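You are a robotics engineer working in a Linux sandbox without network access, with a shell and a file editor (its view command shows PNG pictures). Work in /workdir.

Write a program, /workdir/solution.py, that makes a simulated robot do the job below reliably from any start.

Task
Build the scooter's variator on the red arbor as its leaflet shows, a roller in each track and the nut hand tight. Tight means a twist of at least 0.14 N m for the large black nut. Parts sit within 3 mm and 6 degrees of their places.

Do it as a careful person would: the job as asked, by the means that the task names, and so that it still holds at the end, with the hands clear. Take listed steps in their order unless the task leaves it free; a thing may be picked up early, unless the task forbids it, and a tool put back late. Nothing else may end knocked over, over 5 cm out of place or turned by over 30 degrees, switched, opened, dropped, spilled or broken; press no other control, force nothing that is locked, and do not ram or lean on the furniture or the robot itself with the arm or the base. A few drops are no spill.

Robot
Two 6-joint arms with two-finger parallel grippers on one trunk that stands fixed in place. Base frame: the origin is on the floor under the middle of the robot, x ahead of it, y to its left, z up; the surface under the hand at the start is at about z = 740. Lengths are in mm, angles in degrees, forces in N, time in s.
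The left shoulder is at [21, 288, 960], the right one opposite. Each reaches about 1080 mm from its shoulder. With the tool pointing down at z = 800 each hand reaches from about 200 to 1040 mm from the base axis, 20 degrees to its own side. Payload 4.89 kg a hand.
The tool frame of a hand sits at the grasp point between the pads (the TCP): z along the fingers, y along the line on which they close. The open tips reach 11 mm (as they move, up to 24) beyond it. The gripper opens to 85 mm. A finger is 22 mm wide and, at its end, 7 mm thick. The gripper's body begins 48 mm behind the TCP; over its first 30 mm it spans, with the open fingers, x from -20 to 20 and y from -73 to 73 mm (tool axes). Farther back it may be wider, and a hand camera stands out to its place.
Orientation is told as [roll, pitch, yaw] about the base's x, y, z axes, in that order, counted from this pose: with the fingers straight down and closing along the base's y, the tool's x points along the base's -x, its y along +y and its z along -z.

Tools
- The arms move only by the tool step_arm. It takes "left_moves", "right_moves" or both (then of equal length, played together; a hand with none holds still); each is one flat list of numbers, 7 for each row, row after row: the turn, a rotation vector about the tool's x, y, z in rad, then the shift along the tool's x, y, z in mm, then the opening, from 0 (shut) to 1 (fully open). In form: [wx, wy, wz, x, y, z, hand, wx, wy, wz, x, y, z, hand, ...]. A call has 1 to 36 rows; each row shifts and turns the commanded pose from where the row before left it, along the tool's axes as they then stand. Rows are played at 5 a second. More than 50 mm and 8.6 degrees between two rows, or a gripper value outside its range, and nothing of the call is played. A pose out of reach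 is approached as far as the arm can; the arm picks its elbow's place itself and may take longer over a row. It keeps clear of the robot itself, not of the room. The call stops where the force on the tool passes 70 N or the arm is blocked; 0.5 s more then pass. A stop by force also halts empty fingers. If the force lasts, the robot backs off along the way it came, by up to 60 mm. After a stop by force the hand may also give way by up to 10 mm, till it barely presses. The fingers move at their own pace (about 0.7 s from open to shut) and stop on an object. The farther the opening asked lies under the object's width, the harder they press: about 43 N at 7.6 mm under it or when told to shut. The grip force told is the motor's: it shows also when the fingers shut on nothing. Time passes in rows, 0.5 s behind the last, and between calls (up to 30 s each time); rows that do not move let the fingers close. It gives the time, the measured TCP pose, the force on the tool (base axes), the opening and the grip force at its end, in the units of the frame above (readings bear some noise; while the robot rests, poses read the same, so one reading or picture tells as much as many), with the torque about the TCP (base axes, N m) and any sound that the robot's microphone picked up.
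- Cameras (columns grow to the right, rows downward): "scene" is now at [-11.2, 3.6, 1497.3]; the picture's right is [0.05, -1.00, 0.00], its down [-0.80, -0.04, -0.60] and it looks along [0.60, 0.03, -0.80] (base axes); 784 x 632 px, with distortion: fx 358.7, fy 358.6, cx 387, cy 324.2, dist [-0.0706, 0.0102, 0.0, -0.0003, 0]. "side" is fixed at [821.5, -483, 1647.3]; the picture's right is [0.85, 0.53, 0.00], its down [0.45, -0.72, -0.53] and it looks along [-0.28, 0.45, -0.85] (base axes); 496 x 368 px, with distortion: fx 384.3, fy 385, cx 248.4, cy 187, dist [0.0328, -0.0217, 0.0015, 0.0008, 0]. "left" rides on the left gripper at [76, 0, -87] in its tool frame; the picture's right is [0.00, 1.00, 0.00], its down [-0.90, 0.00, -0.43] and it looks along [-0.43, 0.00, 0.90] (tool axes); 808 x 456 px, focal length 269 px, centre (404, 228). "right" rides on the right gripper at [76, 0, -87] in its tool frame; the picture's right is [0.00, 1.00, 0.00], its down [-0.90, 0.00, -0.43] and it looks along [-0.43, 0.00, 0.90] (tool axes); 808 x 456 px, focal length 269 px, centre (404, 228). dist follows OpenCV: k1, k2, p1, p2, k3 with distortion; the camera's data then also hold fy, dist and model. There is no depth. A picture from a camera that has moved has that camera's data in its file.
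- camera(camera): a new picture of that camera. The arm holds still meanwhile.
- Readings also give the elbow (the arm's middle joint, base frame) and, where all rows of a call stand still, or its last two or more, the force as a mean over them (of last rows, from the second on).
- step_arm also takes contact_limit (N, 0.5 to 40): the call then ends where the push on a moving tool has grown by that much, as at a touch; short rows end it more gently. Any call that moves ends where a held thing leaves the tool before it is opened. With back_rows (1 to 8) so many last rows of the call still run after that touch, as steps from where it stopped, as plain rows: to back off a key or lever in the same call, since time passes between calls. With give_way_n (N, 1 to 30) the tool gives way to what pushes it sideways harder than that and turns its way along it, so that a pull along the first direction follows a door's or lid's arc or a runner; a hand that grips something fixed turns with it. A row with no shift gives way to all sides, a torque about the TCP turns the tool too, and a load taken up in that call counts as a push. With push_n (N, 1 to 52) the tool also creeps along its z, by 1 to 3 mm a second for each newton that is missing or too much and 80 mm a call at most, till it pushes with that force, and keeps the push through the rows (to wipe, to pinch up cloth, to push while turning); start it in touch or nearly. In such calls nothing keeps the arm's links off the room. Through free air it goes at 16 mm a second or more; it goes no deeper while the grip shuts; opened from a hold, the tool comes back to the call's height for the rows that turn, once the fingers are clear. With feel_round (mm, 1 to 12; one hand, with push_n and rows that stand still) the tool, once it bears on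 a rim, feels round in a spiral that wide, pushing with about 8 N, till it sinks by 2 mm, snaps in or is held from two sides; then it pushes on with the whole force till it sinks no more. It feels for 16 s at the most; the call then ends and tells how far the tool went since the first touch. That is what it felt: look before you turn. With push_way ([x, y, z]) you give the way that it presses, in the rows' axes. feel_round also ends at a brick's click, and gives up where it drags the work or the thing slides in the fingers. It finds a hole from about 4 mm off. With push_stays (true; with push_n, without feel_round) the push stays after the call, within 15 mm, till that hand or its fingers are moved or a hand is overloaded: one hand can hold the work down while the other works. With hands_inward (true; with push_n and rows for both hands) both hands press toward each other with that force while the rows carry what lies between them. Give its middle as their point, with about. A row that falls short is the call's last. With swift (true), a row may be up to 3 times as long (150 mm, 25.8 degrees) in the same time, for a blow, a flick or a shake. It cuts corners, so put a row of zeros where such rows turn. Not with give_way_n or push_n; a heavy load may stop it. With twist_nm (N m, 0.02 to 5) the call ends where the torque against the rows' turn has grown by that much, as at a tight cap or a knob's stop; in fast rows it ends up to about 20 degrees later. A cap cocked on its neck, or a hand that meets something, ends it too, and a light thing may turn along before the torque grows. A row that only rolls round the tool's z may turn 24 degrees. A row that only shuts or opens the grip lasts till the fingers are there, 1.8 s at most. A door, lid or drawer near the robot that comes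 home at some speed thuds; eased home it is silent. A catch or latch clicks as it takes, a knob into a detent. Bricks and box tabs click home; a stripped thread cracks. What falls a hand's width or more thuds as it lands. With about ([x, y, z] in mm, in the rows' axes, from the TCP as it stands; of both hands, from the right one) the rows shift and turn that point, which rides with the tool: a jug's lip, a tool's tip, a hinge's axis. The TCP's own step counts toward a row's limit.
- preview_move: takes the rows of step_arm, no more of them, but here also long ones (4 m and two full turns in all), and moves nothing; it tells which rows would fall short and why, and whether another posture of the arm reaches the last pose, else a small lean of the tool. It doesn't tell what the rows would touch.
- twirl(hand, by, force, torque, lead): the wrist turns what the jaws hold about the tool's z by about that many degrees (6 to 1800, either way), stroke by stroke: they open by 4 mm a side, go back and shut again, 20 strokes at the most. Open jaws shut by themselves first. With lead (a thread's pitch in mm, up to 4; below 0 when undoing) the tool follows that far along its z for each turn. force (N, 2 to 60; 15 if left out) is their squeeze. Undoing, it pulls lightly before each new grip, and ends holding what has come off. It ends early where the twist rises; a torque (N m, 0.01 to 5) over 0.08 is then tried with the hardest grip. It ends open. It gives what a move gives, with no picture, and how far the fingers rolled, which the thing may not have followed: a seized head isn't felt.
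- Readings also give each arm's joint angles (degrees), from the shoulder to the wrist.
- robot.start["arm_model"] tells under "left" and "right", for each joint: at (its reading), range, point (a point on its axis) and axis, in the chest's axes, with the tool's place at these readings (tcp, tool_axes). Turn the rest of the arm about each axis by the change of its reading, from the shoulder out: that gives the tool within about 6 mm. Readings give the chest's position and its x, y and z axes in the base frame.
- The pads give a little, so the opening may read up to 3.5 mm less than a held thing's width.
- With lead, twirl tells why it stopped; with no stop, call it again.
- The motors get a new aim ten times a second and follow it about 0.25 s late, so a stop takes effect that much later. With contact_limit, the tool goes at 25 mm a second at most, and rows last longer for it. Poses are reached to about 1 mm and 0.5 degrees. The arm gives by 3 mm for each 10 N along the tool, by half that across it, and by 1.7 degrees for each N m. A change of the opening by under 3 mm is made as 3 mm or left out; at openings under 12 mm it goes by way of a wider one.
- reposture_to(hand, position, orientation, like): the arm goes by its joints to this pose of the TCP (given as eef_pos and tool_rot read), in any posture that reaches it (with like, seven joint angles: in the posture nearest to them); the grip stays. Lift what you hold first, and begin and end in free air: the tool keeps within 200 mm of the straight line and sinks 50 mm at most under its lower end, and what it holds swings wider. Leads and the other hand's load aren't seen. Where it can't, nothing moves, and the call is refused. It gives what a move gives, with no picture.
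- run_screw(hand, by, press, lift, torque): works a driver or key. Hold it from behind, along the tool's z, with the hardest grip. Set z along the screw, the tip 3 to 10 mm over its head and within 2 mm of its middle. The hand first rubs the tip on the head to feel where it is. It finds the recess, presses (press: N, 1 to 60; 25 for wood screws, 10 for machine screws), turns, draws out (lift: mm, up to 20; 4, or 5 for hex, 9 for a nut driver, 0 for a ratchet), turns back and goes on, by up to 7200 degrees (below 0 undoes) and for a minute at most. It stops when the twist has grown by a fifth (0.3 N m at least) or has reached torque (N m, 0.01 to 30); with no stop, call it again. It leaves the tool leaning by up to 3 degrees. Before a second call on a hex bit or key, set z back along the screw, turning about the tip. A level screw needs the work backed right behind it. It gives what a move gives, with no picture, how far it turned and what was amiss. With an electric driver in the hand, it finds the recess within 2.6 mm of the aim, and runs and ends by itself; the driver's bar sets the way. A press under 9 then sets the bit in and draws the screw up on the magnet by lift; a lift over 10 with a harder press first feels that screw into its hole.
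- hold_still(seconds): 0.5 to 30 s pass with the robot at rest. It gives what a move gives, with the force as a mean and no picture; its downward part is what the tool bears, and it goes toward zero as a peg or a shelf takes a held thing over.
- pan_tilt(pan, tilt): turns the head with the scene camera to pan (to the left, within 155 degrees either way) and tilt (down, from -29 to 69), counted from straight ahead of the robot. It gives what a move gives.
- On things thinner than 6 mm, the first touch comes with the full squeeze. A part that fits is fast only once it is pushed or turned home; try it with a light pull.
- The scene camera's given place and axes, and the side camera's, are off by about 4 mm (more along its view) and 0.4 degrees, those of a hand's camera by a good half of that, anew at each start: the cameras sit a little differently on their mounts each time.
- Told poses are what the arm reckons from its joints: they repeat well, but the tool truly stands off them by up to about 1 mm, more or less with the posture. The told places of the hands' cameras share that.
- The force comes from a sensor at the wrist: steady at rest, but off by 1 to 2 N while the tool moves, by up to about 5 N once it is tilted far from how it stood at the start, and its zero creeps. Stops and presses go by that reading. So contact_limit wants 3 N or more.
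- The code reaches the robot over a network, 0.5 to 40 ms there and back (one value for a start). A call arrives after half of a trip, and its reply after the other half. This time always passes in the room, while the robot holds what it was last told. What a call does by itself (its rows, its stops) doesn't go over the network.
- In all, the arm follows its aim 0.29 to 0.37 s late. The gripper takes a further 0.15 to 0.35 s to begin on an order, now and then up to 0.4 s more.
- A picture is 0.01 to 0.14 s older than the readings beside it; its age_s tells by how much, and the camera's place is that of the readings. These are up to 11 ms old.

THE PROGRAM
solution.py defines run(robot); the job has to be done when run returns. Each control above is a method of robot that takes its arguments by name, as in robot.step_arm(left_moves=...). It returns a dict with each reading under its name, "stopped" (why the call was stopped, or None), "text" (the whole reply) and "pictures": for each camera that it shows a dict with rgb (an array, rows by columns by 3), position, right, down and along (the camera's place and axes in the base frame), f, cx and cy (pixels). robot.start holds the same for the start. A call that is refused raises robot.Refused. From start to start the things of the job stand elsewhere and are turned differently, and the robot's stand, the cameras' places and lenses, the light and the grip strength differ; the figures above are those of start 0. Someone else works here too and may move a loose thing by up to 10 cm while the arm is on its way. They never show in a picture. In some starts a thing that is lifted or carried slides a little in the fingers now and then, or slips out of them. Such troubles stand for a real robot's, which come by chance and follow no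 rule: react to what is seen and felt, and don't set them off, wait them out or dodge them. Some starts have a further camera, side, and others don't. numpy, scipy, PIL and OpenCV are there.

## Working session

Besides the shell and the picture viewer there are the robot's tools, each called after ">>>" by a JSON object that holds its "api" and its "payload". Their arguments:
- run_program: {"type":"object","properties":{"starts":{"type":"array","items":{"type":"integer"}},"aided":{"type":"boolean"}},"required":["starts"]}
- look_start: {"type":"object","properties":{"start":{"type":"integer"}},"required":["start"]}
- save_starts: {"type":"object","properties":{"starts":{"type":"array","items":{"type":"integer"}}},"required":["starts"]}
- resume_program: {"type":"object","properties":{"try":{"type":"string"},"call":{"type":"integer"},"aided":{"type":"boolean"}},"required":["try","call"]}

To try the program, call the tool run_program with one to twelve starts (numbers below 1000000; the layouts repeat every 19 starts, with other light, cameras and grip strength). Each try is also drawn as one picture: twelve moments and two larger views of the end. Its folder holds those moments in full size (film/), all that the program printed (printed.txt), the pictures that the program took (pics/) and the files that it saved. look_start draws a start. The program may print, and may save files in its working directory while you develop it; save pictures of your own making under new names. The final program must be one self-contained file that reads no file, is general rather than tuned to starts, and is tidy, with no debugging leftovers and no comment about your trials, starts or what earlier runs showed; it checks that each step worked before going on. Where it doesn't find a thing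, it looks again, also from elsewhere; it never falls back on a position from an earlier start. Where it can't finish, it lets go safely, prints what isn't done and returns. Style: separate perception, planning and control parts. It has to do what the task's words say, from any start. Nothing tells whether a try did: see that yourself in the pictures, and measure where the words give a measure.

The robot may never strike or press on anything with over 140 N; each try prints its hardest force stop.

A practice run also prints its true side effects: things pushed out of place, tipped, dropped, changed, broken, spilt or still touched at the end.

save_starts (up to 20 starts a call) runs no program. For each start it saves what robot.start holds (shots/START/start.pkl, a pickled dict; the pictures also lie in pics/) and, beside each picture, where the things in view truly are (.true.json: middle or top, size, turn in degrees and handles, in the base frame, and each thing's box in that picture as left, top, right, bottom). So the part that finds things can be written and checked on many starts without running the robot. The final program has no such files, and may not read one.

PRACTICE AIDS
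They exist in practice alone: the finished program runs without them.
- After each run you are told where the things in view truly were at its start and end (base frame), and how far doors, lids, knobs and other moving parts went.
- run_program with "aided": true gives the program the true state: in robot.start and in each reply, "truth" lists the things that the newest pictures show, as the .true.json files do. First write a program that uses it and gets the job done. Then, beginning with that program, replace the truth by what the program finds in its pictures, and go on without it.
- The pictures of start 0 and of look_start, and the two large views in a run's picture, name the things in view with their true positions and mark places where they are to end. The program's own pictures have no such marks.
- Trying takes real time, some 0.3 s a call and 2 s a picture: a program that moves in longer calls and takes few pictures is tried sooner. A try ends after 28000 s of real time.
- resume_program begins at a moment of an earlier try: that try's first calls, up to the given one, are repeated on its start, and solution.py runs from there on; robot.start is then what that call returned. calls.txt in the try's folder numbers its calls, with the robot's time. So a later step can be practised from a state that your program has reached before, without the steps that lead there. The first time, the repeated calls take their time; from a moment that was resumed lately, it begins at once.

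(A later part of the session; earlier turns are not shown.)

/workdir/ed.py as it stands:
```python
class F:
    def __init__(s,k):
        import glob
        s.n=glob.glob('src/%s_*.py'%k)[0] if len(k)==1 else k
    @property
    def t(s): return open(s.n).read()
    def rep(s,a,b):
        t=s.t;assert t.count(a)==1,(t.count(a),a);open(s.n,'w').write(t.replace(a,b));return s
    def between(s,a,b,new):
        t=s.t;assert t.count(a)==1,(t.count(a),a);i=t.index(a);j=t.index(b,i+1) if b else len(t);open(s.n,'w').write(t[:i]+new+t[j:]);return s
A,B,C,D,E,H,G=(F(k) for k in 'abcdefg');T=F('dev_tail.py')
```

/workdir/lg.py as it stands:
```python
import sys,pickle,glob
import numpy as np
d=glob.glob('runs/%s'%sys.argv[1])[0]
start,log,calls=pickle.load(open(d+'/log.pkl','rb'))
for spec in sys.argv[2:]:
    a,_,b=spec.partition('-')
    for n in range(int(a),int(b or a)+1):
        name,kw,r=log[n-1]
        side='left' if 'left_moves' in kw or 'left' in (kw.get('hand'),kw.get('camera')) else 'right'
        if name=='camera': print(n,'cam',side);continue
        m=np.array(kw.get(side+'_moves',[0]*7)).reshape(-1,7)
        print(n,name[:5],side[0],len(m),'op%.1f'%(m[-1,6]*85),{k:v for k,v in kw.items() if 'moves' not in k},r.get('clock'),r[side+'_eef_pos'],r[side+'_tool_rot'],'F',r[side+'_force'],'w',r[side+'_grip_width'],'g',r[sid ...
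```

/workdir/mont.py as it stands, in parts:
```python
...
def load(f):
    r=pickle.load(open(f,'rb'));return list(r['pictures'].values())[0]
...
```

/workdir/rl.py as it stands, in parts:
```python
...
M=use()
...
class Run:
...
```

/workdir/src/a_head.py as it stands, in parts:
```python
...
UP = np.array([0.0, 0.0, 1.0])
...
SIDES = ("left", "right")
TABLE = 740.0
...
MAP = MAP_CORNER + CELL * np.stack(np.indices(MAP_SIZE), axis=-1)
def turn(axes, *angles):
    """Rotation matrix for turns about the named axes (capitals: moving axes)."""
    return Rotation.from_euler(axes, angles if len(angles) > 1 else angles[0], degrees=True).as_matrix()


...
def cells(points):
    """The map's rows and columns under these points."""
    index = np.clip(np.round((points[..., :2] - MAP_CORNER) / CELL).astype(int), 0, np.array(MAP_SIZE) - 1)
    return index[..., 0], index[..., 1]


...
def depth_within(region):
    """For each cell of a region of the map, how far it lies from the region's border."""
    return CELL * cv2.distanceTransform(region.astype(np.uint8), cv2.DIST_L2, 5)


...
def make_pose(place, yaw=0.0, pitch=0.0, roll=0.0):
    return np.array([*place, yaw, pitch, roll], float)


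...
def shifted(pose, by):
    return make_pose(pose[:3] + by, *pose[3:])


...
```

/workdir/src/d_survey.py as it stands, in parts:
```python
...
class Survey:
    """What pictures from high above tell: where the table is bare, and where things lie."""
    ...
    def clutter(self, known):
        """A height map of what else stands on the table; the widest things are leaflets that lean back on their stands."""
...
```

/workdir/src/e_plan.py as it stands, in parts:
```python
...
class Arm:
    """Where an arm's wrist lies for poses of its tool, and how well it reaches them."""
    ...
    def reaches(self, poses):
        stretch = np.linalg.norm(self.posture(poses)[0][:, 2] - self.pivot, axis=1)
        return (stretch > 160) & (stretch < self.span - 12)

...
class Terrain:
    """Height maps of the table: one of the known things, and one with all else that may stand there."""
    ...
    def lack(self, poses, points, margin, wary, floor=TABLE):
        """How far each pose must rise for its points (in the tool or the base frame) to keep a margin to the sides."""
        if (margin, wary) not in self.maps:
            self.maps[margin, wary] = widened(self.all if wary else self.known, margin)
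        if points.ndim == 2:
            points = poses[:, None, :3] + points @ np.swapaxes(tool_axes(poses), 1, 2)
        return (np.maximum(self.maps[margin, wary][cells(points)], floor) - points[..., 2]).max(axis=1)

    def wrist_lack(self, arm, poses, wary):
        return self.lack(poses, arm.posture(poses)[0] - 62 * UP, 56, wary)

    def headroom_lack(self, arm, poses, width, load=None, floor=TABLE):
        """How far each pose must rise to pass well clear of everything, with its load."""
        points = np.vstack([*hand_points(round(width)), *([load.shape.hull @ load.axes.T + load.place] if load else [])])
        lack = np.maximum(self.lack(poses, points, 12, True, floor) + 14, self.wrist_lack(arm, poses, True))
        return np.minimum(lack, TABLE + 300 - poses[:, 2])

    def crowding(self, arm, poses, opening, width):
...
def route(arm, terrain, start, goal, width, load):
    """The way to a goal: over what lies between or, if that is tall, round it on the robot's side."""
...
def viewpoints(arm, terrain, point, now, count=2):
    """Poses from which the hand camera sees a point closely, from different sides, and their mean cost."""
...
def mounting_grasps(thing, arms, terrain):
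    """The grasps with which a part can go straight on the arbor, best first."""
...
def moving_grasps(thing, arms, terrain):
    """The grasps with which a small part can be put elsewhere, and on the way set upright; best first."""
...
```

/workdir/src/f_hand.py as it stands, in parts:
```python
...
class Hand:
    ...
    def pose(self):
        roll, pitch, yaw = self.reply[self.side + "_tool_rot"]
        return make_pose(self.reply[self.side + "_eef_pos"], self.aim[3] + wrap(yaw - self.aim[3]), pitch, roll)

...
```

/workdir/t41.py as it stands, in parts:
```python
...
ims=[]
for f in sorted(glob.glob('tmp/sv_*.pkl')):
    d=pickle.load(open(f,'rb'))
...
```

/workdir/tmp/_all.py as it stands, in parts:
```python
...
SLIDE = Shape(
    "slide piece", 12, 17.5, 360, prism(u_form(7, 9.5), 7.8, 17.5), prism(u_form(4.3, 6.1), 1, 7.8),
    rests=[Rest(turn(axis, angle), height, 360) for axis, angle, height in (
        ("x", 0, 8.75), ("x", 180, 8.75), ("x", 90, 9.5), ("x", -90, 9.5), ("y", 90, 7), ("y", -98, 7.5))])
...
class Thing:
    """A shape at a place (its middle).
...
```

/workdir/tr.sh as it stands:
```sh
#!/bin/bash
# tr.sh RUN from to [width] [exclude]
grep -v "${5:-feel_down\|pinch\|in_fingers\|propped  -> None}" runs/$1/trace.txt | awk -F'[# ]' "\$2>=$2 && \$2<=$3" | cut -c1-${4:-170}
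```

```bash
cd /workdir; grep -n "SETBACK\|STOP" runs/036_start*/trace.txt | grep -v "twist at" | cut -c1-200; ./tr.sh 036_start128 59 520 150
```

```text
runs/036_start128/trace.txt:96:#501   STOP stopped in row 12 (right hand): the held thing left the tool; the commanded pose is now the measured one
runs/036_start128/trace.txt:97:#502 SETBACK a part has slipped out of the fingers
runs/036_start128/trace.txt:147:#744   STOP stopped in row 7 (left hand): the held thing left the tool; the commanded pose is now the measured one
runs/036_start128/trace.txt:148:#745 SETBACK a part has slipped out of the fingers
runs/036_start129/trace.txt:157:#721 SETBACK the right arm did not get there
runs/036_start130/trace.txt:110:#510   STOP stopped in row 5 (left hand): the held thing left the tool; the commanded pose is now the measured one
runs/036_start130/trace.txt:111:#511 SETBACK a part has slipped out of the fingers
runs/036_start130/trace.txt:151:#700   STOP stopped in row 4 (left hand): the held thing left the tool; the commanded pose is now the measured one
runs/036_start130/trace.txt:152:#701 SETBACK a part has slipped out of the fingers
runs/036_start130/trace.txt:177:#827   STOP stopped in row 7 (left hand): the held thing left the tool; the commanded pose is now the measured one
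runs/036_start130/trace.txt:178:#828 SETBACK a part has slipped out of the fingers
runs/036_start130/trace.txt:222:#1025   STOP it turns too hard, or the strokes slip, at about 0.26 N m
runs/036_start132/trace.txt:48:#276 SETBACK the fingers did not get hold of the roller cup
runs/036_start132/trace.txt:51:#282 SETBACK the roller cup is not where it was
runs/036_start132/trace.txt:127:#607   STOP stopped in row 4 (left hand): the held thing left the tool; the commanded pose is now the measured one
runs/036_start132/trace.txt:128:#608 SETBACK a part has slipped out of the fingers
runs/036_start135/trace.txt:112:#525   STOP stopped in row 1 (left hand): the held thing left the tool; the commanded pose is now the measured one
runs/036_start135/trace.txt:113:#526 SETBACK a part has slipped out of the fingers
runs/036_start137/trace.txt:148:#645 SETBACK the starter gear is not to be seen under the hand
runs/036_start137/trace.txt:151:#652 SETBACK the starter gear is not where it was
#61   find_fixtures  -> None [<arbor [651.7, 110.7, 811.0] y7.0 l0.0 s0.77> <arbor [651.6, 110.4, 811.0] y7.2 l0.0 s0.73> <board [723.7, -118.4, 752.5
#61 do_step [face]
#68   examine [[796.2, -33.9]] -> <shim [797.7, -32.7, 759.0] y-4.5 l0.0 s0.72 ~pper shim[0.7, 0.3, -1.0] y-83 t0> 
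#81   examine [[808.9, -136.6]] -> <washer [809.3, -135.4, 759.9] y-4.5 l0.0 s0.74 ~ld washer[0.3, -0.4, -0.1] y-83 t0> 
#88   examine [[680.0, -124.0]] -> <roller [679.3, -123.0, 758.7] y6.4 l0.0 s0.68 ~er weight[0.3, -0.0, -0.3] y7 t90> 
#94   examine [[672.0, -52.0]] -> <roller [670.9, -53.4, 758.6] y8.5 l0.0 s0.70 ~er weight[-0.1, -0.4, -0.4] y7 t90> 
#100   examine [[622.0, -58.0]] -> <roller [621.2, -59.6, 758.9] y8.1 l0.0 s0.70 ~er weight[0.2, -0.6, -0.1] y7 t90> 
#106   examine [[632.0, -130.0]] -> <roller [629.6, -129.0, 758.6] y8.3 l0.0 s0.71 ~er weight[-0.4, 0.0, -0.4] y7 t90> 
#112   examine [[746.0, 16.0]] -> <piece [746.5, 15.9, 748.2] y161.0 l0.0 s0.67 ~ide piece[0.5, -0.1, -0.8] y160 t0> 
#119   examine [[688.0, -194.0]] -> <roller [687.8, -192.1, 758.7] y7.5 l0.0 s0.71 ~er weight[-0.2, -0.1, -0.3] y7 t90> 
#125   examine [[640.0, -200.0]] -> <roller [638.1, -198.4, 758.4] y9.0 l0.0 s0.67 ~er weight[0.1, -0.4, -0.6] y7 t90> 
#135   examine [[916.0, -162.0]] -> <piece [913.3, -161.6, 747.8] y-163.0 l0.0 s0.61 ~ide piece[0.3, 0.4, -1.2] y-163 t0> 
#147   examine [[812.0, 72.0]] -> None 
#154   examine [[558.0, -174.0]] -> <sleeve [560.4, -170.1, 754.6] y-0.3 l0.1 s0.72 ~ve sleeve[0.4, -0.1, -0.4] y112 t0> 
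#163   examine [[708.0, -292.0]] -> None 
#171   examine [[660.0, -358.0]] -> None 
#179   examine [[866.0, -404.0]] -> None 
#179 survey_table []
#220   fallen_part [plate] -> <plate [688.7, 23.1, 787.4] y1.8 l45.3 s0.18> 
#226   examine [[706.0, 252.0]] -> <piece [709.9, 251.7, 749.7] y15.0 l98.0 s0.54 ~ide piece[0.9, 0.7, -0.3] y-41 t90> 
#235   examine [[820.0, 124.0]] -> <nut [822.1, 123.9, 746.0] y39.9 l0.1 s0.72> 
#244   examine [[489.1, 132.4, 756.8]] -> <face [489.8, 132.9, 756.0] y2.5 l0.1 s0.88 ~lley face[-0.2, 0.9, -1.0] y77 t0> 
#244 pick [{l [489.8, 132.9, 790.8, -21.9, -0.0] w30/44 c0.0 f0}]
#263   check_hold  -> [2.5 0.4] <face [651.6, 111.2, 904.0] y-22.8 l0.3 s0.76 ~lley face[0.6, 0.2, -1.0] y99 t0>
#277   read_stack  -> [] [<face [651.9, 110.8, 792.1] y-174.3 l0.1 s0.76 ~lley face[-0.1, 0.8, -0.9] y99 t0>]
#277 do_step [shim]
#285   examine [[797.7, -32.7, 759.0]] -> <shim [797.4, -32.8, 759.2] y-2.8 l0.0 s0.71 ~pper shim[0.4, 0.2, -0.8] y-83 t0> 
#285 pick [{l [797.4, -32.8, 779.2, -13.4, -0.0] w30/40 c0.9 f0}]
#299   check_hold  -> [0.3 0.0] <shim [650.7, 110.4, 891.7] y-52.9 l0.0 s0.74 ~pper shim[0.7, 0.4, -1.3] y-79 t0>
#310   read_stack  -> [] [<shim [651.1, 110.4, 809.7] y-173.0 l1.2 s0.67 ~pper shim[0.1, 0.4, -1.3] y-83 t0>]
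#310 do_step [sleeve]
#320   examine [[560.4, -170.1, 754.6]] -> <sleeve [559.9, -170.5, 754.7] y-3.0 l0.0 s0.78 ~ve sleeve[-0.1, -0.5, -0.3] y112 t0> 
#320 pick [{r [559.9, -170.5, 775.7, 10.6, 0.0] w23/37 c0.0 f0}]
#341   check_hold  -> [0.2 0.0] <sleeve [650.4, 111.5, 904.4] y136.8 l0.3 s0.63 ~ve sleeve[-0.6, 0.5, -0.6] y139 t0>
#352   read_stack  -> [] [<sleeve [652.0, 110.6, 825.4] y-173.0 l1.3 s0.59 ~ve sleeve[0.0, -0.4, -1.6] y139 t0>]
#352 do_step [cup]
#360   examine [[828.7, 437.2, 760.0]] -> <cup [829.8, 437.0, 759.7] y45.7 l0.1 s0.63 ~oller cup[-0.2, 0.0, -0.3] y16 t0> 
#360 pick [{l [829.8, 437.0, 784.5, -14.3, 0.0] w36/46 c0.0 f0}]
#375   check_hold  -> [0.4 0.0] <cup [653.6, 110.0, 911.3] y67.2 l0.1 s0.74 ~oller cup[-0.4, 1.0, -0.7] y37 t0>
#386   read_stack  -> [] [<cup [651.0, 110.1, 831.2] y-172.3 l0.1 s0.60 ~oller cup[0.0, 0.1, -0.8] y38 t0>]
#386 do_step [roller]
#392   examine [[670.9, -53.4, 758.6]] -> <roller [671.1, -52.7, 759.0] y7.7 l0.0 s0.69 ~er weight[0.1, 0.3, -0.0] y7 t90> 
#392 pick [{l [671.1, -52.7, 783.6, 7.7, 0.0] w14/28 c0.4 f0}]
#405   check_hold  -> [0.0 0.0] <roller [678.6, 98.7, 855.4] y158.0 l0.3 s0.70 ~er weight[-0.4, 0.7, 0.4] y-25 t90>
#418   read_stack  -> [] [<roller [678.1, 96.8, 830.3] y-28.2 l1.4 s0.49 ~er weight[0.1, -0.2, -0.7] y-27 t90> <cup [652.3, 109.9, 830.7] y-176.5 l0.2
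#424   examine [[621.2, -59.6, 758.9]] -> <roller [621.7, -58.9, 758.4] y8.0 l0.0 s0.67 ~er weight[0.7, 0.1, -0.6] y7 t90> 
#424 pick [{l [621.7, -58.9, 783.0, 8.0, 0.0] w14/28 c0.5 f0}]
#438   check_hold  -> [0.0 0.0] <roller [623.7, 123.3, 855.3] y153.8 l0.1 s0.73 ~er weight[-0.3, 0.3, -0.7] y-16 t89>
#449   read_stack  -> [] [<roller [677.4, 98.2, 830.7] y-24.9 l1.4 s0.52 ~er weight[0.4, 0.2, -0.3] y-23 t90> <roller [624.5, 121.7, 830.1] y155.0 l0.
#455   examine [[679.3, -123.0, 758.7]] -> <roller [679.6, -122.2, 758.7] y7.2 l0.0 s0.69 ~er weight[0.6, 0.8, -0.3] y7 t90> 
#455 pick [{r [679.6, -122.2, 783.3, 7.2, 0.0] w14/28 c0.0 f0}]
#472   check_hold  -> [0.0 0.0] <roller [626.1, 92.2, 854.0] y-143.5 l0.5 s0.75 ~er weight[0.1, 0.2, -0.0] y26 t91>
#484   read_stack  -> [] [<roller [628.0, 91.5, 831.1] y-140.5 l0.6 s0.49 ~er weight[-0.0, -0.5, 0.1] y-143 t90> <roller [677.6, 98.4, 830.6] y-20.7 l
#490   examine [[629.6, -129.0, 758.6]] -> <roller [629.9, -129.0, 758.3] y6.6 l0.0 s0.67 ~er weight[-0.1, -0.0, -0.7] y7 t90> 
#490 pick [{r [629.9, -129.0, 782.9, 6.6, 0.0] w14/28 c0.0 f0}]
#501   STOP stopped in row 12 (right hand): the held thing left the tool; the commanded pose is now the measured one
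#502 SETBACK a part has slipped out of the fingers
#508   read_stack  -> [] [<roller [627.8, 91.5, 831.0] y-140.0 l0.5 s0.47 ~er weight[-0.2, -0.5, -0.0] y-143 t90> <roller [677.6, 98.3, 830.0] y-26.3 
#520   read_stack  -> [] [<roller [627.9, 91.3, 830.7] y-140.3 l0.3 s0.50 ~er weight[-0.1, -0.7, -0.3] y-143 t90> <roller [677.5, 98.2, 830.3] y-23.4 
#520   stray_on_stack  -> None 
```

```bash
cd /workdir && ./tr.sh 036_start129 690 750 190 zzz; python3 lg.py 036_start129 714-724 | cut -c1-260;  ./tr.sh 036_start130 1010 1040 190 zzz; python3 lg.py 036_start130 1023-1028 | cut -c1-260; ./tr.sh 036_start132 262 283 190 zzz
```

```text
#690   in_fingers  -> <piece [496.1, -256.1, 748.0] y-163.0 l0.0 s0.71 ~ide piece[0.1, -0.1, -1.0] y-163 t0> w19.2 in tool [-0.3, -0.0, 26.2]
#695   check_hold  -> [0.3 0.0] <piece [581.3, 88.5, 870.0] y174.6 l0.1 s0.59 ~ide piece[-0.7, -0.5, -1.0] y175 t0>
#698   feel_down [870.5] -> 0.8 [582.9, 88.6, 871.3, -5.4, -0.2, 0.2] F[0.2, -0.1, 0.1] w19.2
#707   read_stack  -> [] [<piece [583.7, 88.8, 845.0] y174.8 l0.7 s0.64 ~ide piece[-0.3, -0.2, -1.0] y175 t0> <piece [644.4, 45.8, 845.0] y-65.2 l1.6 s0.61 ~ide piece[-0.6, -0.2, -1.0] y-65 
#716   examine [[931.6, -177.2, 748.1]] -> <piece [931.5, -177.3, 747.8] y-38.4 l0.0 s0.66 ~ide piece[-0.5, 0.7, -1.2] y-38 t0> 
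#716 pick [{r [931.5, -177.3, 768.9, 51.6, 0.0] w14/28 c0.1 f0}]
#721 SETBACK the right arm did not get there
#729   examine [[931.5, -177.3, 747.8]] -> <piece [931.8, -177.5, 748.0] y-38.3 l0.1 s0.60 ~ide piece[-0.2, 0.5, -1.0] y-38 t0> 
#729 pick [{r [927.3, -183.1, 767.9, -128.3, 20.0] w14/28 c1.9 f0}]
#735   feel_down [767.9] -> -0.3 [926.6, -182.5, 767.6, -128.2, 20.0, -0.2] F[-0.5, 0.6, -0.2] w28.5
#736   pinch [14.0] -> True 
#738   in_fingers  -> <piece [930.9, -176.9, 747.9] y-38.2 l0.1 s0.68 ~ide piece[-0.1, 0.1, -1.1] y-38 t1> w14.4 in tool [-0.1, -0.1, 20.9]
#739 put_down [0]
#742   feel_down [765.4] -> 2.3 [855.1, -292.0, 767.7, 11.8, 20.1, -0.2] F[0.3, -0.2, 1.0] w14.4
714 step_ r 3 op85.0 {'contact_limit': 20.0} 1351.2 [925.7, -199.8, 801.3] [-0.1, 25.2, -104.6] F [-0.4, 0.6, -0.3] w 85.1 g 0.0  
715 step_ r 1 op85.0 {} 1352.1 [925.7, -199.8, 801.5] [-0.1, 25.2, -104.6] F [-0.3, 0.8, 0.1] w 85.1 g 0.0  
716 cam right
717 step_ r 1 op85.0 {'contact_limit': 20.0} 1355.6 [926.0, -199.9, 814.1] [-0.1, 25.2, -104.6] F [0.0, 0.7, -0.9] w 85.1 g 0.1  
718 step_ r 4 op28.0 {'contact_limit': 20.0} 1362.7 [770.5, -200.5, 835.1] [-0.1, 25.2, -104.8] F [-0.2, 0.5, -0.2] w 27.5 g 0.0  
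719 step_ r 30 op28.0 {} 1369.4 [738.7, -176.7, 842.4] [-0.3, -0.1, 51.6] F [-0.1, -0.1, -0.4] w 27.5 g 0.0  
720 step_ r 10 op28.0 {'contact_limit': 20.0} 1378.9 [917.2, -176.7, 963.5] [-0.4, -0.2, 51.6] F [0.1, -0.2, 0.0] w 27.5 g 0.0  
721 step_ r 10 op28.0 {'contact_limit': 20.0} 1386.9 [769.4, -176.4, 867.2] [-0.4, -0.2, 51.6] F [0.2, -0.5, 0.0] w 27.5 g 0.0  
722 step_ r 8 op85.0 {'contact_limit': 20.0} 1396.5 [930.7, -177.3, 805.8] [0.1, -0.3, 90.3] F [-0.3, -0.4, -0.1] w 85.1 g 0.1  
723 step_ r 1 op85.0 {} 1397.4 [930.7, -177.2, 806.0] [0.1, -0.3, 90.3] F [-0.1, 0.1, 0.0] w 85.1 g 0.1  
724 cam right
#1012   feel_down [766.9] -> 0.4 [447.2, -367.3, 767.3, -36.9, 0.1, -0.1] F[0.4, 1.5, 0.6] w33.1
#1013   pinch [19.0] -> True 
#1015   in_fingers  -> <nut [447.0, -367.2, 745.7] y23.6 l0.1 s0.67> w18.6 in tool [0.2, 0.0, 21.5]
#1019   check_hold  -> [0.1 0.0] <nut [604.2, -28.1, 895.8] y80.4 l0.1 s0.62>
#1022   feel_down [901.5] -> -1.0 [603.7, -28.5, 900.5, 20.4, 0.3, 0.0] F[-0.6, 0.6, 0.4] w18.6
#1023   twirl [900] ->  [603.7, -28.3, 898.4, 20.1, 0.8, -0.7] 900.0
#1024   twirl [900] ->  [604.1, -28.1, 894.3, 19.8, 0.8, -0.8] 900.0
#1025   STOP it turns too hard, or the strokes slip, at about 0.26 N m
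#1025   twirl [900] -> it turns too hard, or the strokes slip, at about 0.26 N m [604.0, -28.5, 893.4, -100.6, -1.4, -0.6] 290.0
#1026   STOP the twist at the wrist rose to the torque asked for
#1026   twirl [900] -> the twist at the wrist rose to the torque asked for [604.0, -28.5, 893.3, 25.5, 1.2, -0.6] 32.0
#1034   read_stack  -> [] [<nut [603.6, -28.6, 870.9] y-155.1 l0.9 s0.62 ~ld washer[-0.4, 0.4, 6.9] y-50 t0>]
1023 twirl r 1 op0.0 {'hand': 'right', 'by': 900, 'force': 20, 'torque': 0.28, 'lead': 1.75} 1646.7 [603.7, -28.3, 898.4] [-0.7, 0.8, 20.1] F [-0.3, 1.0, 0.7] w 29.3 g 0.1  
1024 twirl r 1 op0.0 {'hand': 'right', 'by': 900, 'force': 20, 'torque': 0.28, 'lead': 1.75} 1709.3 [604.1, -28.1, 894.3] [-0.8, 0.8, 19.8] F [0.6, 0.5, -0.1] w 29.3 g 0.1  
1025 twirl r 1 op0.0 {'hand': 'right', 'by': 900, 'force': 20, 'torque': 0.28, 'lead': 1.75} 1736.9 [604.0, -28.5, 893.4] [-0.6, -1.4, -100.6] F [0.4, 1.2, 0.5] w 29.6 g 0.0 it turns too hard, or the strokes slip, at about 0.26 N m 
1026 twirl r 1 op0.0 {'hand': 'right', 'by': 900, 'force': 20, 'torque': 0.28, 'lead': 1.75} 1759.9 [604.0, -28.5, 893.3] [-0.6, 1.2, 25.5] F [1.2, 0.9, 0.0] w 33.1 g 0.0 the twist at the wrist rose to the torque asked for 
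1027 step_ r 3 op33.1 {} 1761.1 [604.3, -28.2, 922.3] [-0.6, 1.2, 25.5] F [0.7, 1.1, 0.0] w 33.1 g 0.0  
1028 step_ r 1 op33.1 {} 1761.9 [604.1, -28.2, 933.4] [-0.6, 1.2, 25.5] F [0.5, 0.9, 0.0] w 33.1 g 0.0  
#266   examine [[606.4, 458.6, 760.0]] -> <cup [605.7, 458.4, 759.5] y60.7 l0.0 s0.62 ~oller cup[0.7, -0.6, -0.5] y-89 t0> 
#266 pick [{l [605.7, 458.5, 784.3, 0.7, 0.0] w36/46 c0.0 f0}]
#273   feel_down [784.4] -> -0.5 [605.1, 459.3, 783.9, 0.7, -0.2, -0.2] F[-0.5, 0.3, 1.2] w46.1
#274   pinch [35.6] -> False (35.6, 8.0, 0.0) w28.1 g0.3 F[0.4, -0.3, 0.3]
#276 SETBACK the fingers did not get hold of the roller cup
#282   propped  -> None 
#282   examine [[605.7, 458.4, 759.5]] -> None 
#282 SETBACK the roller cup is not where it was
#282 survey_table []
```

```bash
cd /workdir && cat > t42.py <<'E'
import pickle,glob,sys
for f in sorted(glob.glob('runs/0[23][0-9]_*/log.pkl')):
    if f[5:8]<'026': continue
    st,log,calls=pickle.load(open(f,'rb'))
    tw=[(i+1,kw,q) for i,(n,kw,q) in enumerate(log) if n=='twirl']
    for i,kw,q in tw:
        h=kw['hand'];p=log[i-2][2]
        print(f[5:-8],i,kw['by'],'z %.1f->%.1f'%(p[h+'_eef_pos'][2],q[h+'_eef_pos'][2]),q.get('fingers rolled'),q.get('strokes'),(q['stopped'] or '')[:25],{k:v for k,v in q.items() if 'sound' in k or 'heard' in k},end=' | ') if q['stopped'] else print('.',q.get('fingers rolled'),end=' ')
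    if tw: print()
E
python3 t42.py | tail -42
```

```text
. 900.0 . 900.0 026_start12 1261 900 z 893.6->892.2 427.0 5 the twist at the wrist ro {} | 
. 900.0 . 900.0 026_start3 1370 900 z 897.0->895.8 461.0 5 the twist at the wrist ro {} | 
. 900.0 . 900.0 026_start6 1855 900 z 896.2->895.0 428.0 5 the twist at the wrist ro {} | 
. 900.0 . 900.0 026_start9 1549 900 z 896.3->895.6 375.0 5 the twist at the wrist ro {} | 
. 900.0 . 900.0 027_start100 925 900 z 894.0->893.1 430.0 5 the twist at the wrist ro {} | 
. 900.0 . 900.0 027_start101 724 900 z 893.2->891.9 352.0 5 the twist at the wrist ro {} | 
. 900.0 . 900.0 027_start102 905 900 z 895.7->895.0 331.0 5 the twist at the wrist ro {} | 
. 900.0 . 900.0 027_start103 1221 900 z 897.0->895.9 453.0 5 the twist at the wrist ro {} | 
. 900.0 . 900.0 027_start104 762 900 z 893.6->891.4 379.0 5 the twist at the wrist ro {} | 
. 900.0 . 900.0 027_start107 733 900 z 894.6->893.7 404.0 5 the twist at the wrist ro {} | 
. 900.0 . 900.0 027_start108 1015 900 z 896.3->895.9 404.0 5 the twist at the wrist ro {} | 
. 900.0 . 900.0 027_start109 815 900 z 893.4->892.1 341.0 5 the twist at the wrist ro {} | 
. 900.0 . 900.0 028_start105 918 900 z 895.3->893.7 331.0 5 the twist at the wrist ro {} | 
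. 900.0 . 900.0 028_start106 784 900 z 893.2->890.8 428.0 5 the twist at the wrist ro {} | 
. 900.0 . 900.0 028_start110 841 900 z 897.0->895.2 452.0 5 the twist at the wrist ro {} | 
. 900.0 . 900.0 028_start112 728 900 z 896.2->894.8 428.0 5 the twist at the wrist ro {} | 
. 900.0 . 900.0 028_start113 689 900 z 894.2->892.7 341.0 5 the twist at the wrist ro {} | 
. 900.0 . 900.0 028_start115 729 900 z 894.7->893.6 290.0 4 it turns too hard, or the {} | 028_start115 730 900 z 893.6->893.6 1.0 2 the twist at the wrist ro {} | 
. 900.0 . 900.0 028_start118 852 900 z 895.4->894.0 455.0 5 the twist at the wrist ro {} | 
. 900.0 . 900.0 035_start119 954 900 z 893.9->892.5 452.0 5 the twist at the wrist ro {} | 
. 900.0 . 900.0 035_start120 715 900 z 896.0->894.1 402.0 5 the twist at the wrist ro {} | 
. 900.0 . 900.0 035_start121 769 900 z 895.6->894.0 452.0 5 the twist at the wrist ro {} | 
. 900.0 . 900.0 035_start122 1014 900 z 896.7->895.4 462.0 5 the twist at the wrist ro {} | 
. 900.0 . 900.0 035_start123 737 900 z 896.2->894.9 427.0 5 the twist at the wrist ro {} | 
. 900.0 . 900.0 035_start124 924 900 z 894.9->894.1 377.0 5 the twist at the wrist ro {} | 
. 900.0 . 900.0 035_start125 717 900 z 896.9->895.0 458.0 5 the twist at the wrist ro {} | 
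. 900.0 . 900.0 035_start126 801 900 z 893.1->891.8 331.0 5 the twist at the wrist ro {} | 
. 900.0 . 900.0 035_start127 782 900 z 897.0->895.5 455.0 5 the twist at the wrist ro {} | 
. 900.0 . 900.0 035_start128 960 900 z 897.0->895.2 463.0 5 the twist at the wrist ro {} | 
. 900.0 . 900.0 036_start128 1098 900 z 897.7->896.8 511.0 6 the twist at the wrist ro {} | 
. 900.0 . 900.0 036_start129 871 900 z 892.7->891.5 375.0 5 the twist at the wrist ro {} | 
. 900.0 . 900.0 036_start130 1025 900 z 894.3->893.4 290.0 4 it turns too hard, or the {} | 036_start130 1026 900 z 893.4->893.3 32.0 3 the twist at the wrist ro {} | 
. 900.0 . 900.0 036_start131 736 900 z 895.5->894.2 453.0 5 the twist at the wrist ro {} | 
. 900.0 . 900.0 036_start132 896 900 z 894.5->893.6 343.0 5 the twist at the wrist ro {} | 
. 900.0 . 900.0 036_start133 780 900 z 895.3->894.3 467.0 5 the twist at the wrist ro {} | 
. 900.0 . 900.0 036_start134 764 900 z 895.8->894.0 455.0 5 the twist at the wrist ro {} | 
. 900.0 . 900.0 036_start135 846 900 z 898.0->896.8 456.0 5 the twist at the wrist ro {} | 
. 900.0 . 900.0 036_start136 741 900 z 898.0->896.5 463.0 5 the twist at the wrist ro {} | 
. 900.0 . 900.0 036_start137 823 900 z 897.4->896.4 453.0 5 the twist at the wrist ro {} | 
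```

```bash
cd /workdir && cat > tmp/e.py <<'E'
from ed import *
E.rep('''        lack = np.maximum(self.lack(poses, points, 12, True, floor) + 14, self.wrist_lack(arm, poses, True))
        return np.minimum(lack, TABLE + 300 - poses[:, 2])
''','''        lack = np.maximum(self.lack(poses, points, 12, False, floor), self.lack(poses, points, 6, True)) + 14
        return np.minimum(np.maximum(lack, self.wrist_lack(arm, poses, True)), TABLE + 300 - poses[:, 2])
''')
E
PYTHONPATH=. python3 tmp/e.py; cat > t43.py <<'E'
# routes to parts beside the leaflet
from rl import *
start=Run('036_start129').start
arms=[Arm(start,s) for s in SIDES]
rng=np.random.default_rng(0)
tot=bad=0
for f in sorted(glob.glob('tmp/sv_*.pkl'))[int(sys.argv[1])::int(sys.argv[2])]:
    d=pickle.load(open(f,'rb'))
    sv=Survey.__new__(Survey);sv.bare,sv.table=d['bare'],d['table'];M.footprint=lambda k:d['foot']
    cl=sv.clutter([]);tall=ndimage.label(cl>0)[0];tall=tall==tall[cells(np.array([1000,130.]))]
    dist=depth_within(~tall)
    cand=MAP[(dist>28)&(dist<70)&d['bare']&(MAP[...,0]>780)&(MAP[...,0]<960)]
    for p in cand[rng.integers(len(cand),size=5)]:
        th=Thing(SLIDE,np.array([*p,748.5]),turn('z',rng.uniform(0,360)))
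        ter=Terrain([],cl);txt=''
        home={a.side:make_pose([600,100*a.outward,900]) for a in arms}
        plans={a.side:viewpoints(a,ter,th.place,home[a.side]) for a in arms}
        arm=min(arms,key=lambda a:plans[a.side][1]);now=home[arm.side]
        def go(arm,a,b,w):
            way=np.array(route(arm,ter,a,b,w,None));return ' [z%d n%d%s]'%(way[:,2].max(),len(way),' OUT' if (~arm.reaches(way)).any() else '')
        for v in plans[arm.side][0]: txt+=' v(z%d y%d p%d)'%tuple(v[2:5])+go(arm,now,v,85);now=v
        gs=mounting_grasps(th,arms,ter)
        if not gs or gs[0].cost>=6: gs=moving_grasps(th,arms,ter)
        if gs:
            g=gs[0];a2=arms[SIDES.index(g.side)]
            txt+=' g(c%.1f y%d p%d)'%(g.cost,*g.pose[3:5])+go(a2,now if a2 is arm else home[g.side],shifted(g.pose,42*UP),85 if 0 else g.opening)+go(a2,now if a2 is arm else home[g.side],shifted(g.pose,42*UP),85)+go(a2,shifted(g.pose,20*UP),home[g.side],g.width)
        else: txt+=' NO GRASP'
        print(f[11:-4],p,'d%d'%dist[cells(p)],txt,flush=True)
E
(python3 t43.py 0 8 > tmp/o1.txt 2>&1 & python3 t43.py 3 8 > tmp/o2.txt 2>&1; wait); cat tmp/o1.txt tmp/o2.txt
```

```text
start14 [ 910. -134.] d38  v(z830 y60 p0) [z900 n10] v(z801 y-74 p25) [z840 n34] g(c1.3 y95 p-20) [z840 n41] [z840 n41] [z900 n23]
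start14 [ 848. -146.] d63  v(z806 y0 p0) [z900 n9] v(z806 y89 p0) [z806 n14] g(c0.4 y-67 p0) [z815 n22] [z818 n22] [z900 n11]
start14 [830.   6.] d38  v(z806 y0 p0) [z900 n9] v(z882 y-120 p0) [z906 n20] g(c4.3 y-31 p0) [z882 n15] [z906 n16] [z900 n9]
start14 [806. 116.] d44  v(z806 y0 p0) [z900 n8] v(z858 y-120 p0) [z882 n19] g(c0.2 y38 p0) [z858 n23] [z890 n23] [z900 n8]
start14 [810.  58.] d49  v(z806 y0 p0) [z900 n8] v(z834 y-120 p0) [z866 n19] g(c4.5 y-97 p0) [z834 n5] [z866 n6] [z900 n17]
start107 [828. -26.] d62  v(z806 y0 p0) [z900 n9] v(z810 y89 p0) [z812 n14] g(c0.3 y-66 p0) [z900 n11] [z900 n11] [z900 n11]
start107 [868. 158.] d34  v(z806 y0 p0) [z900 n10] v(z892 y-135 p0) [z922 n21] g(c0.0 y0 p0) [z892 n20] [z922 n21] [z900 n10]
start107 [862.  82.] d34  v(z806 y0 p0) [z900 n9] v(z890 y-135 p0) [z922 n21] g(c2.0 y38 p-20) [z890 n28] [z923 n29] [z900 n11]
start107 [862. 312.] d50  v(z806 y0 p0) [z900 n11] v(z826 y-135 p0) [z858 n20] g(c0.0 y12 p0) [z826 n21] [z858 n22] [z900 n11]
start107 [936. 394.] d48  v(z829 y-30 p0) [z900 n14] v(z829 y75 p0) [z840 n28] g(c5.4 y-97 p0) [z840 n36] [z840 n36] [z912 n19]
start115 [ 910. -274.] d37  v(z922 y59 p0) [z930 n11] v(z801 y-75 p25) [z922 n35] g(c1.6 y107 p-20) [z840 n43] [z840 n43] [z900 n28]
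start115 [790.   4.] d46  v(z806 y0 p0) [z900 n8] v(z842 y-135 p0) [z874 n20] g(c0.0 y-27 p0) [z842 n16] [z874 n17] [z900 n8]
start115 [ 786. -108.] d44  v(z806 y0 p0) [z900 n8] v(z842 y-135 p0) [z882 n20] g(c0.0 y10 p0) [z842 n21] [z882 n22] [z900 n8]
start115 [ 916. -302.] d64  v(z806 y60 p0) [z900 n12] v(z801 y-75 p25) [z840 n34] g(c0.1 y44 p0) [z840 n33] [z858 n34] [z900 n15]
start115 [782.   8.] d54  v(z806 y0 p0) [z900 n8] v(z806 y-135 p0) [z842 n19] g(c1.1 y61 p0) [z900 n12] [z900 n12] [z900 n12]
start123 [ 872. -280.] d60  v(z806 y60 p0) [z900 n11] v(z801 y-89 p25) [z840 n34] g(c0.1 y48 p0) [z865 n25] [z840 n33] [z900 n12]
start123 [ 868. -282.] d62  v(z806 y60 p0) [z900 n11] v(z882 y-59 p0) [z882 n28] g(c0.5 y88 p0) [z919 n23] [z882 n32] [z900 n17]
start123 [898. 258.] d44  v(z829 y-59 p0) [z900 n11] v(z801 y59 p25) [z840 n32] g(c1.4 y-96 p-20) [z840 n40] [z840 n40] [z900 n17]
start123 [ 800. -264.] d53  v(z806 y15 p0) [z900 n9] v(z806 y-75 p0) [z866 n20] g(c0.5 y66 p0) [z871 n22] [z866 n26] [z900 n11]
start123 [890. 254.] d42  v(z829 y-59 p0) [z900 n11] v(z801 y60 p25) [z840 n32] g(c2.0 y-35 p-35) [z840 n33] [z840 n33] [z900 n13]
start102 [ 940. -352.] d64  v(z806 y0 p0) [z900 n20] v(z806 y-90 p0) [z806 n14] g(c0.0 y5 p0) [z815 n14] [z815 n14] [z900 n14]
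start102 [ 882. -278.] d56  v(z806 y59 p0) [z900 n11] v(z801 y-89 p25) [z840 n34] g(c3.0 y112 p0) [z840 n41] [z882 n43] [z900 n27]
start102 [842. 242.] d37  v(z806 y-15 p0) [z900 n10] v(z806 y89 p0) [z840 n24] g(c2.3 y-31 p0) [z840 n26] [z840 n26] [z900 n10]
start102 [ 798. -248.] d41  v(z806 y0 p0) [z900 n9] v(z806 y90 p0) [z806 n14] g(c0.1 y38 p0) [z815 n9] [z815 n9] [z900 n9]
start102 [800. 200.] d42  v(z806 y0 p0) [z900 n9] v(z818 y119 p0) [z890 n20] g(c4.1 y82 p0) [z847 n7] [z890 n9] [z900 n13]
start110 [784.  66.] d62  v(z806 y0 p0) [z900 n8] v(z806 y-90 p0) [z810 n14] g(c0.1 y-66 p0) [z815 n5] [z815 n5] [z900 n11]
start110 [830. 368.] d62  v(z806 y0 p0) [z900 n12] v(z806 y89 p0) [z834 n14] g(c0.0 y0 p0) [z815 n14] [z834 n14] [z900 n12]
start110 [816. 184.] d33  v(z806 y0 p0) [z900 n9] v(z890 y-135 p0) [z925 n21] g(c2.0 y38 p-20) [z890 n28] [z890 n34] [z900 n10]
start110 [818. 160.] d30  v(z806 y0 p0) [z900 n9] v(z906 y-135 p0) [z938 n22] g(c0.3 y12 p0) [z906 n23] [z938 n23] [z900 n9]
start110 [ 934. -152.] d40  v(z801 y-104 p25) [z910 n26] v(z801 y-104 p25) [z801 n3] g(c3.3 y82 p-20) [z840 n44] [z840 n44] [z900 n17]
start118 [940. 350.] d68  v(z806 y0 p0) [z900 n20] v(z806 y-90 p0) [z806 n14] g(c0.3 y-72 p0) [z815 n5] [z815 n5] [z900 n13]
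start118 [788. 280.] d65  v(z806 y0 p0) [z900 n9] v(z806 y-90 p0) [z806 n14] g(c0.0 y-27 p0) [z815 n10] [z815 n10] [z900 n10]
start118 [784. 166.] d30  v(z806 y0 p0) [z900 n8] v(z890 y-135 p0) [z922 n26] g(c0.0 y10 p0) [z895 n22] [z922 n28] [z900 n8]
start118 [942. 368.] d64  v(z806 y0 p0) [z900 n21] v(z806 y90 p0) [z806 n14] g(c0.1 y44 p0) [z815 n8] [z815 n8] [z900 n14]
start118 [782. -14.] d38  v(z806 y0 p0) [z900 n8] v(z874 y134 p0) [z906 n21] g(c5.8 y61 p0) [z874 n13] [z906 n14] [z900 n12]
start126 [ 860. -104.] d41  v(z806 y0 p0) [z900 n9] v(z806 y90 p0) [z806 n14] g(c0.1 y48 p0) [z811 n8] [z811 n8] [z900 n10]
start126 [858. 196.] d44  v(z806 y0 p0) [z900 n10] v(z850 y-135 p0) [z882 n20] g(c0.0 y-1 p0) [z850 n19] [z882 n20] [z900 n10]
start126 [866. 358.] d48  v(z806 y0 p0) [z900 n12] v(z806 y105 p0) [z866 n18] g(c0.0 y-6 p0) [z815 n16] [z866 n18] [z900 n12]
start126 [ 844. -122.] d65  v(z806 y0 p0) [z900 n9] v(z806 y90 p0) [z806 n14] g(c0.2 y66 p0) [z815 n5] [z815 n5] [z900 n11]
start126 [864. 256.] d42  v(z806 y0 p0) [z900 n11] v(z858 y-135 p0) [z890 n21] g(c5.2 y54 p0) [z858 n27] [z890 n27] [z900 n11]
```

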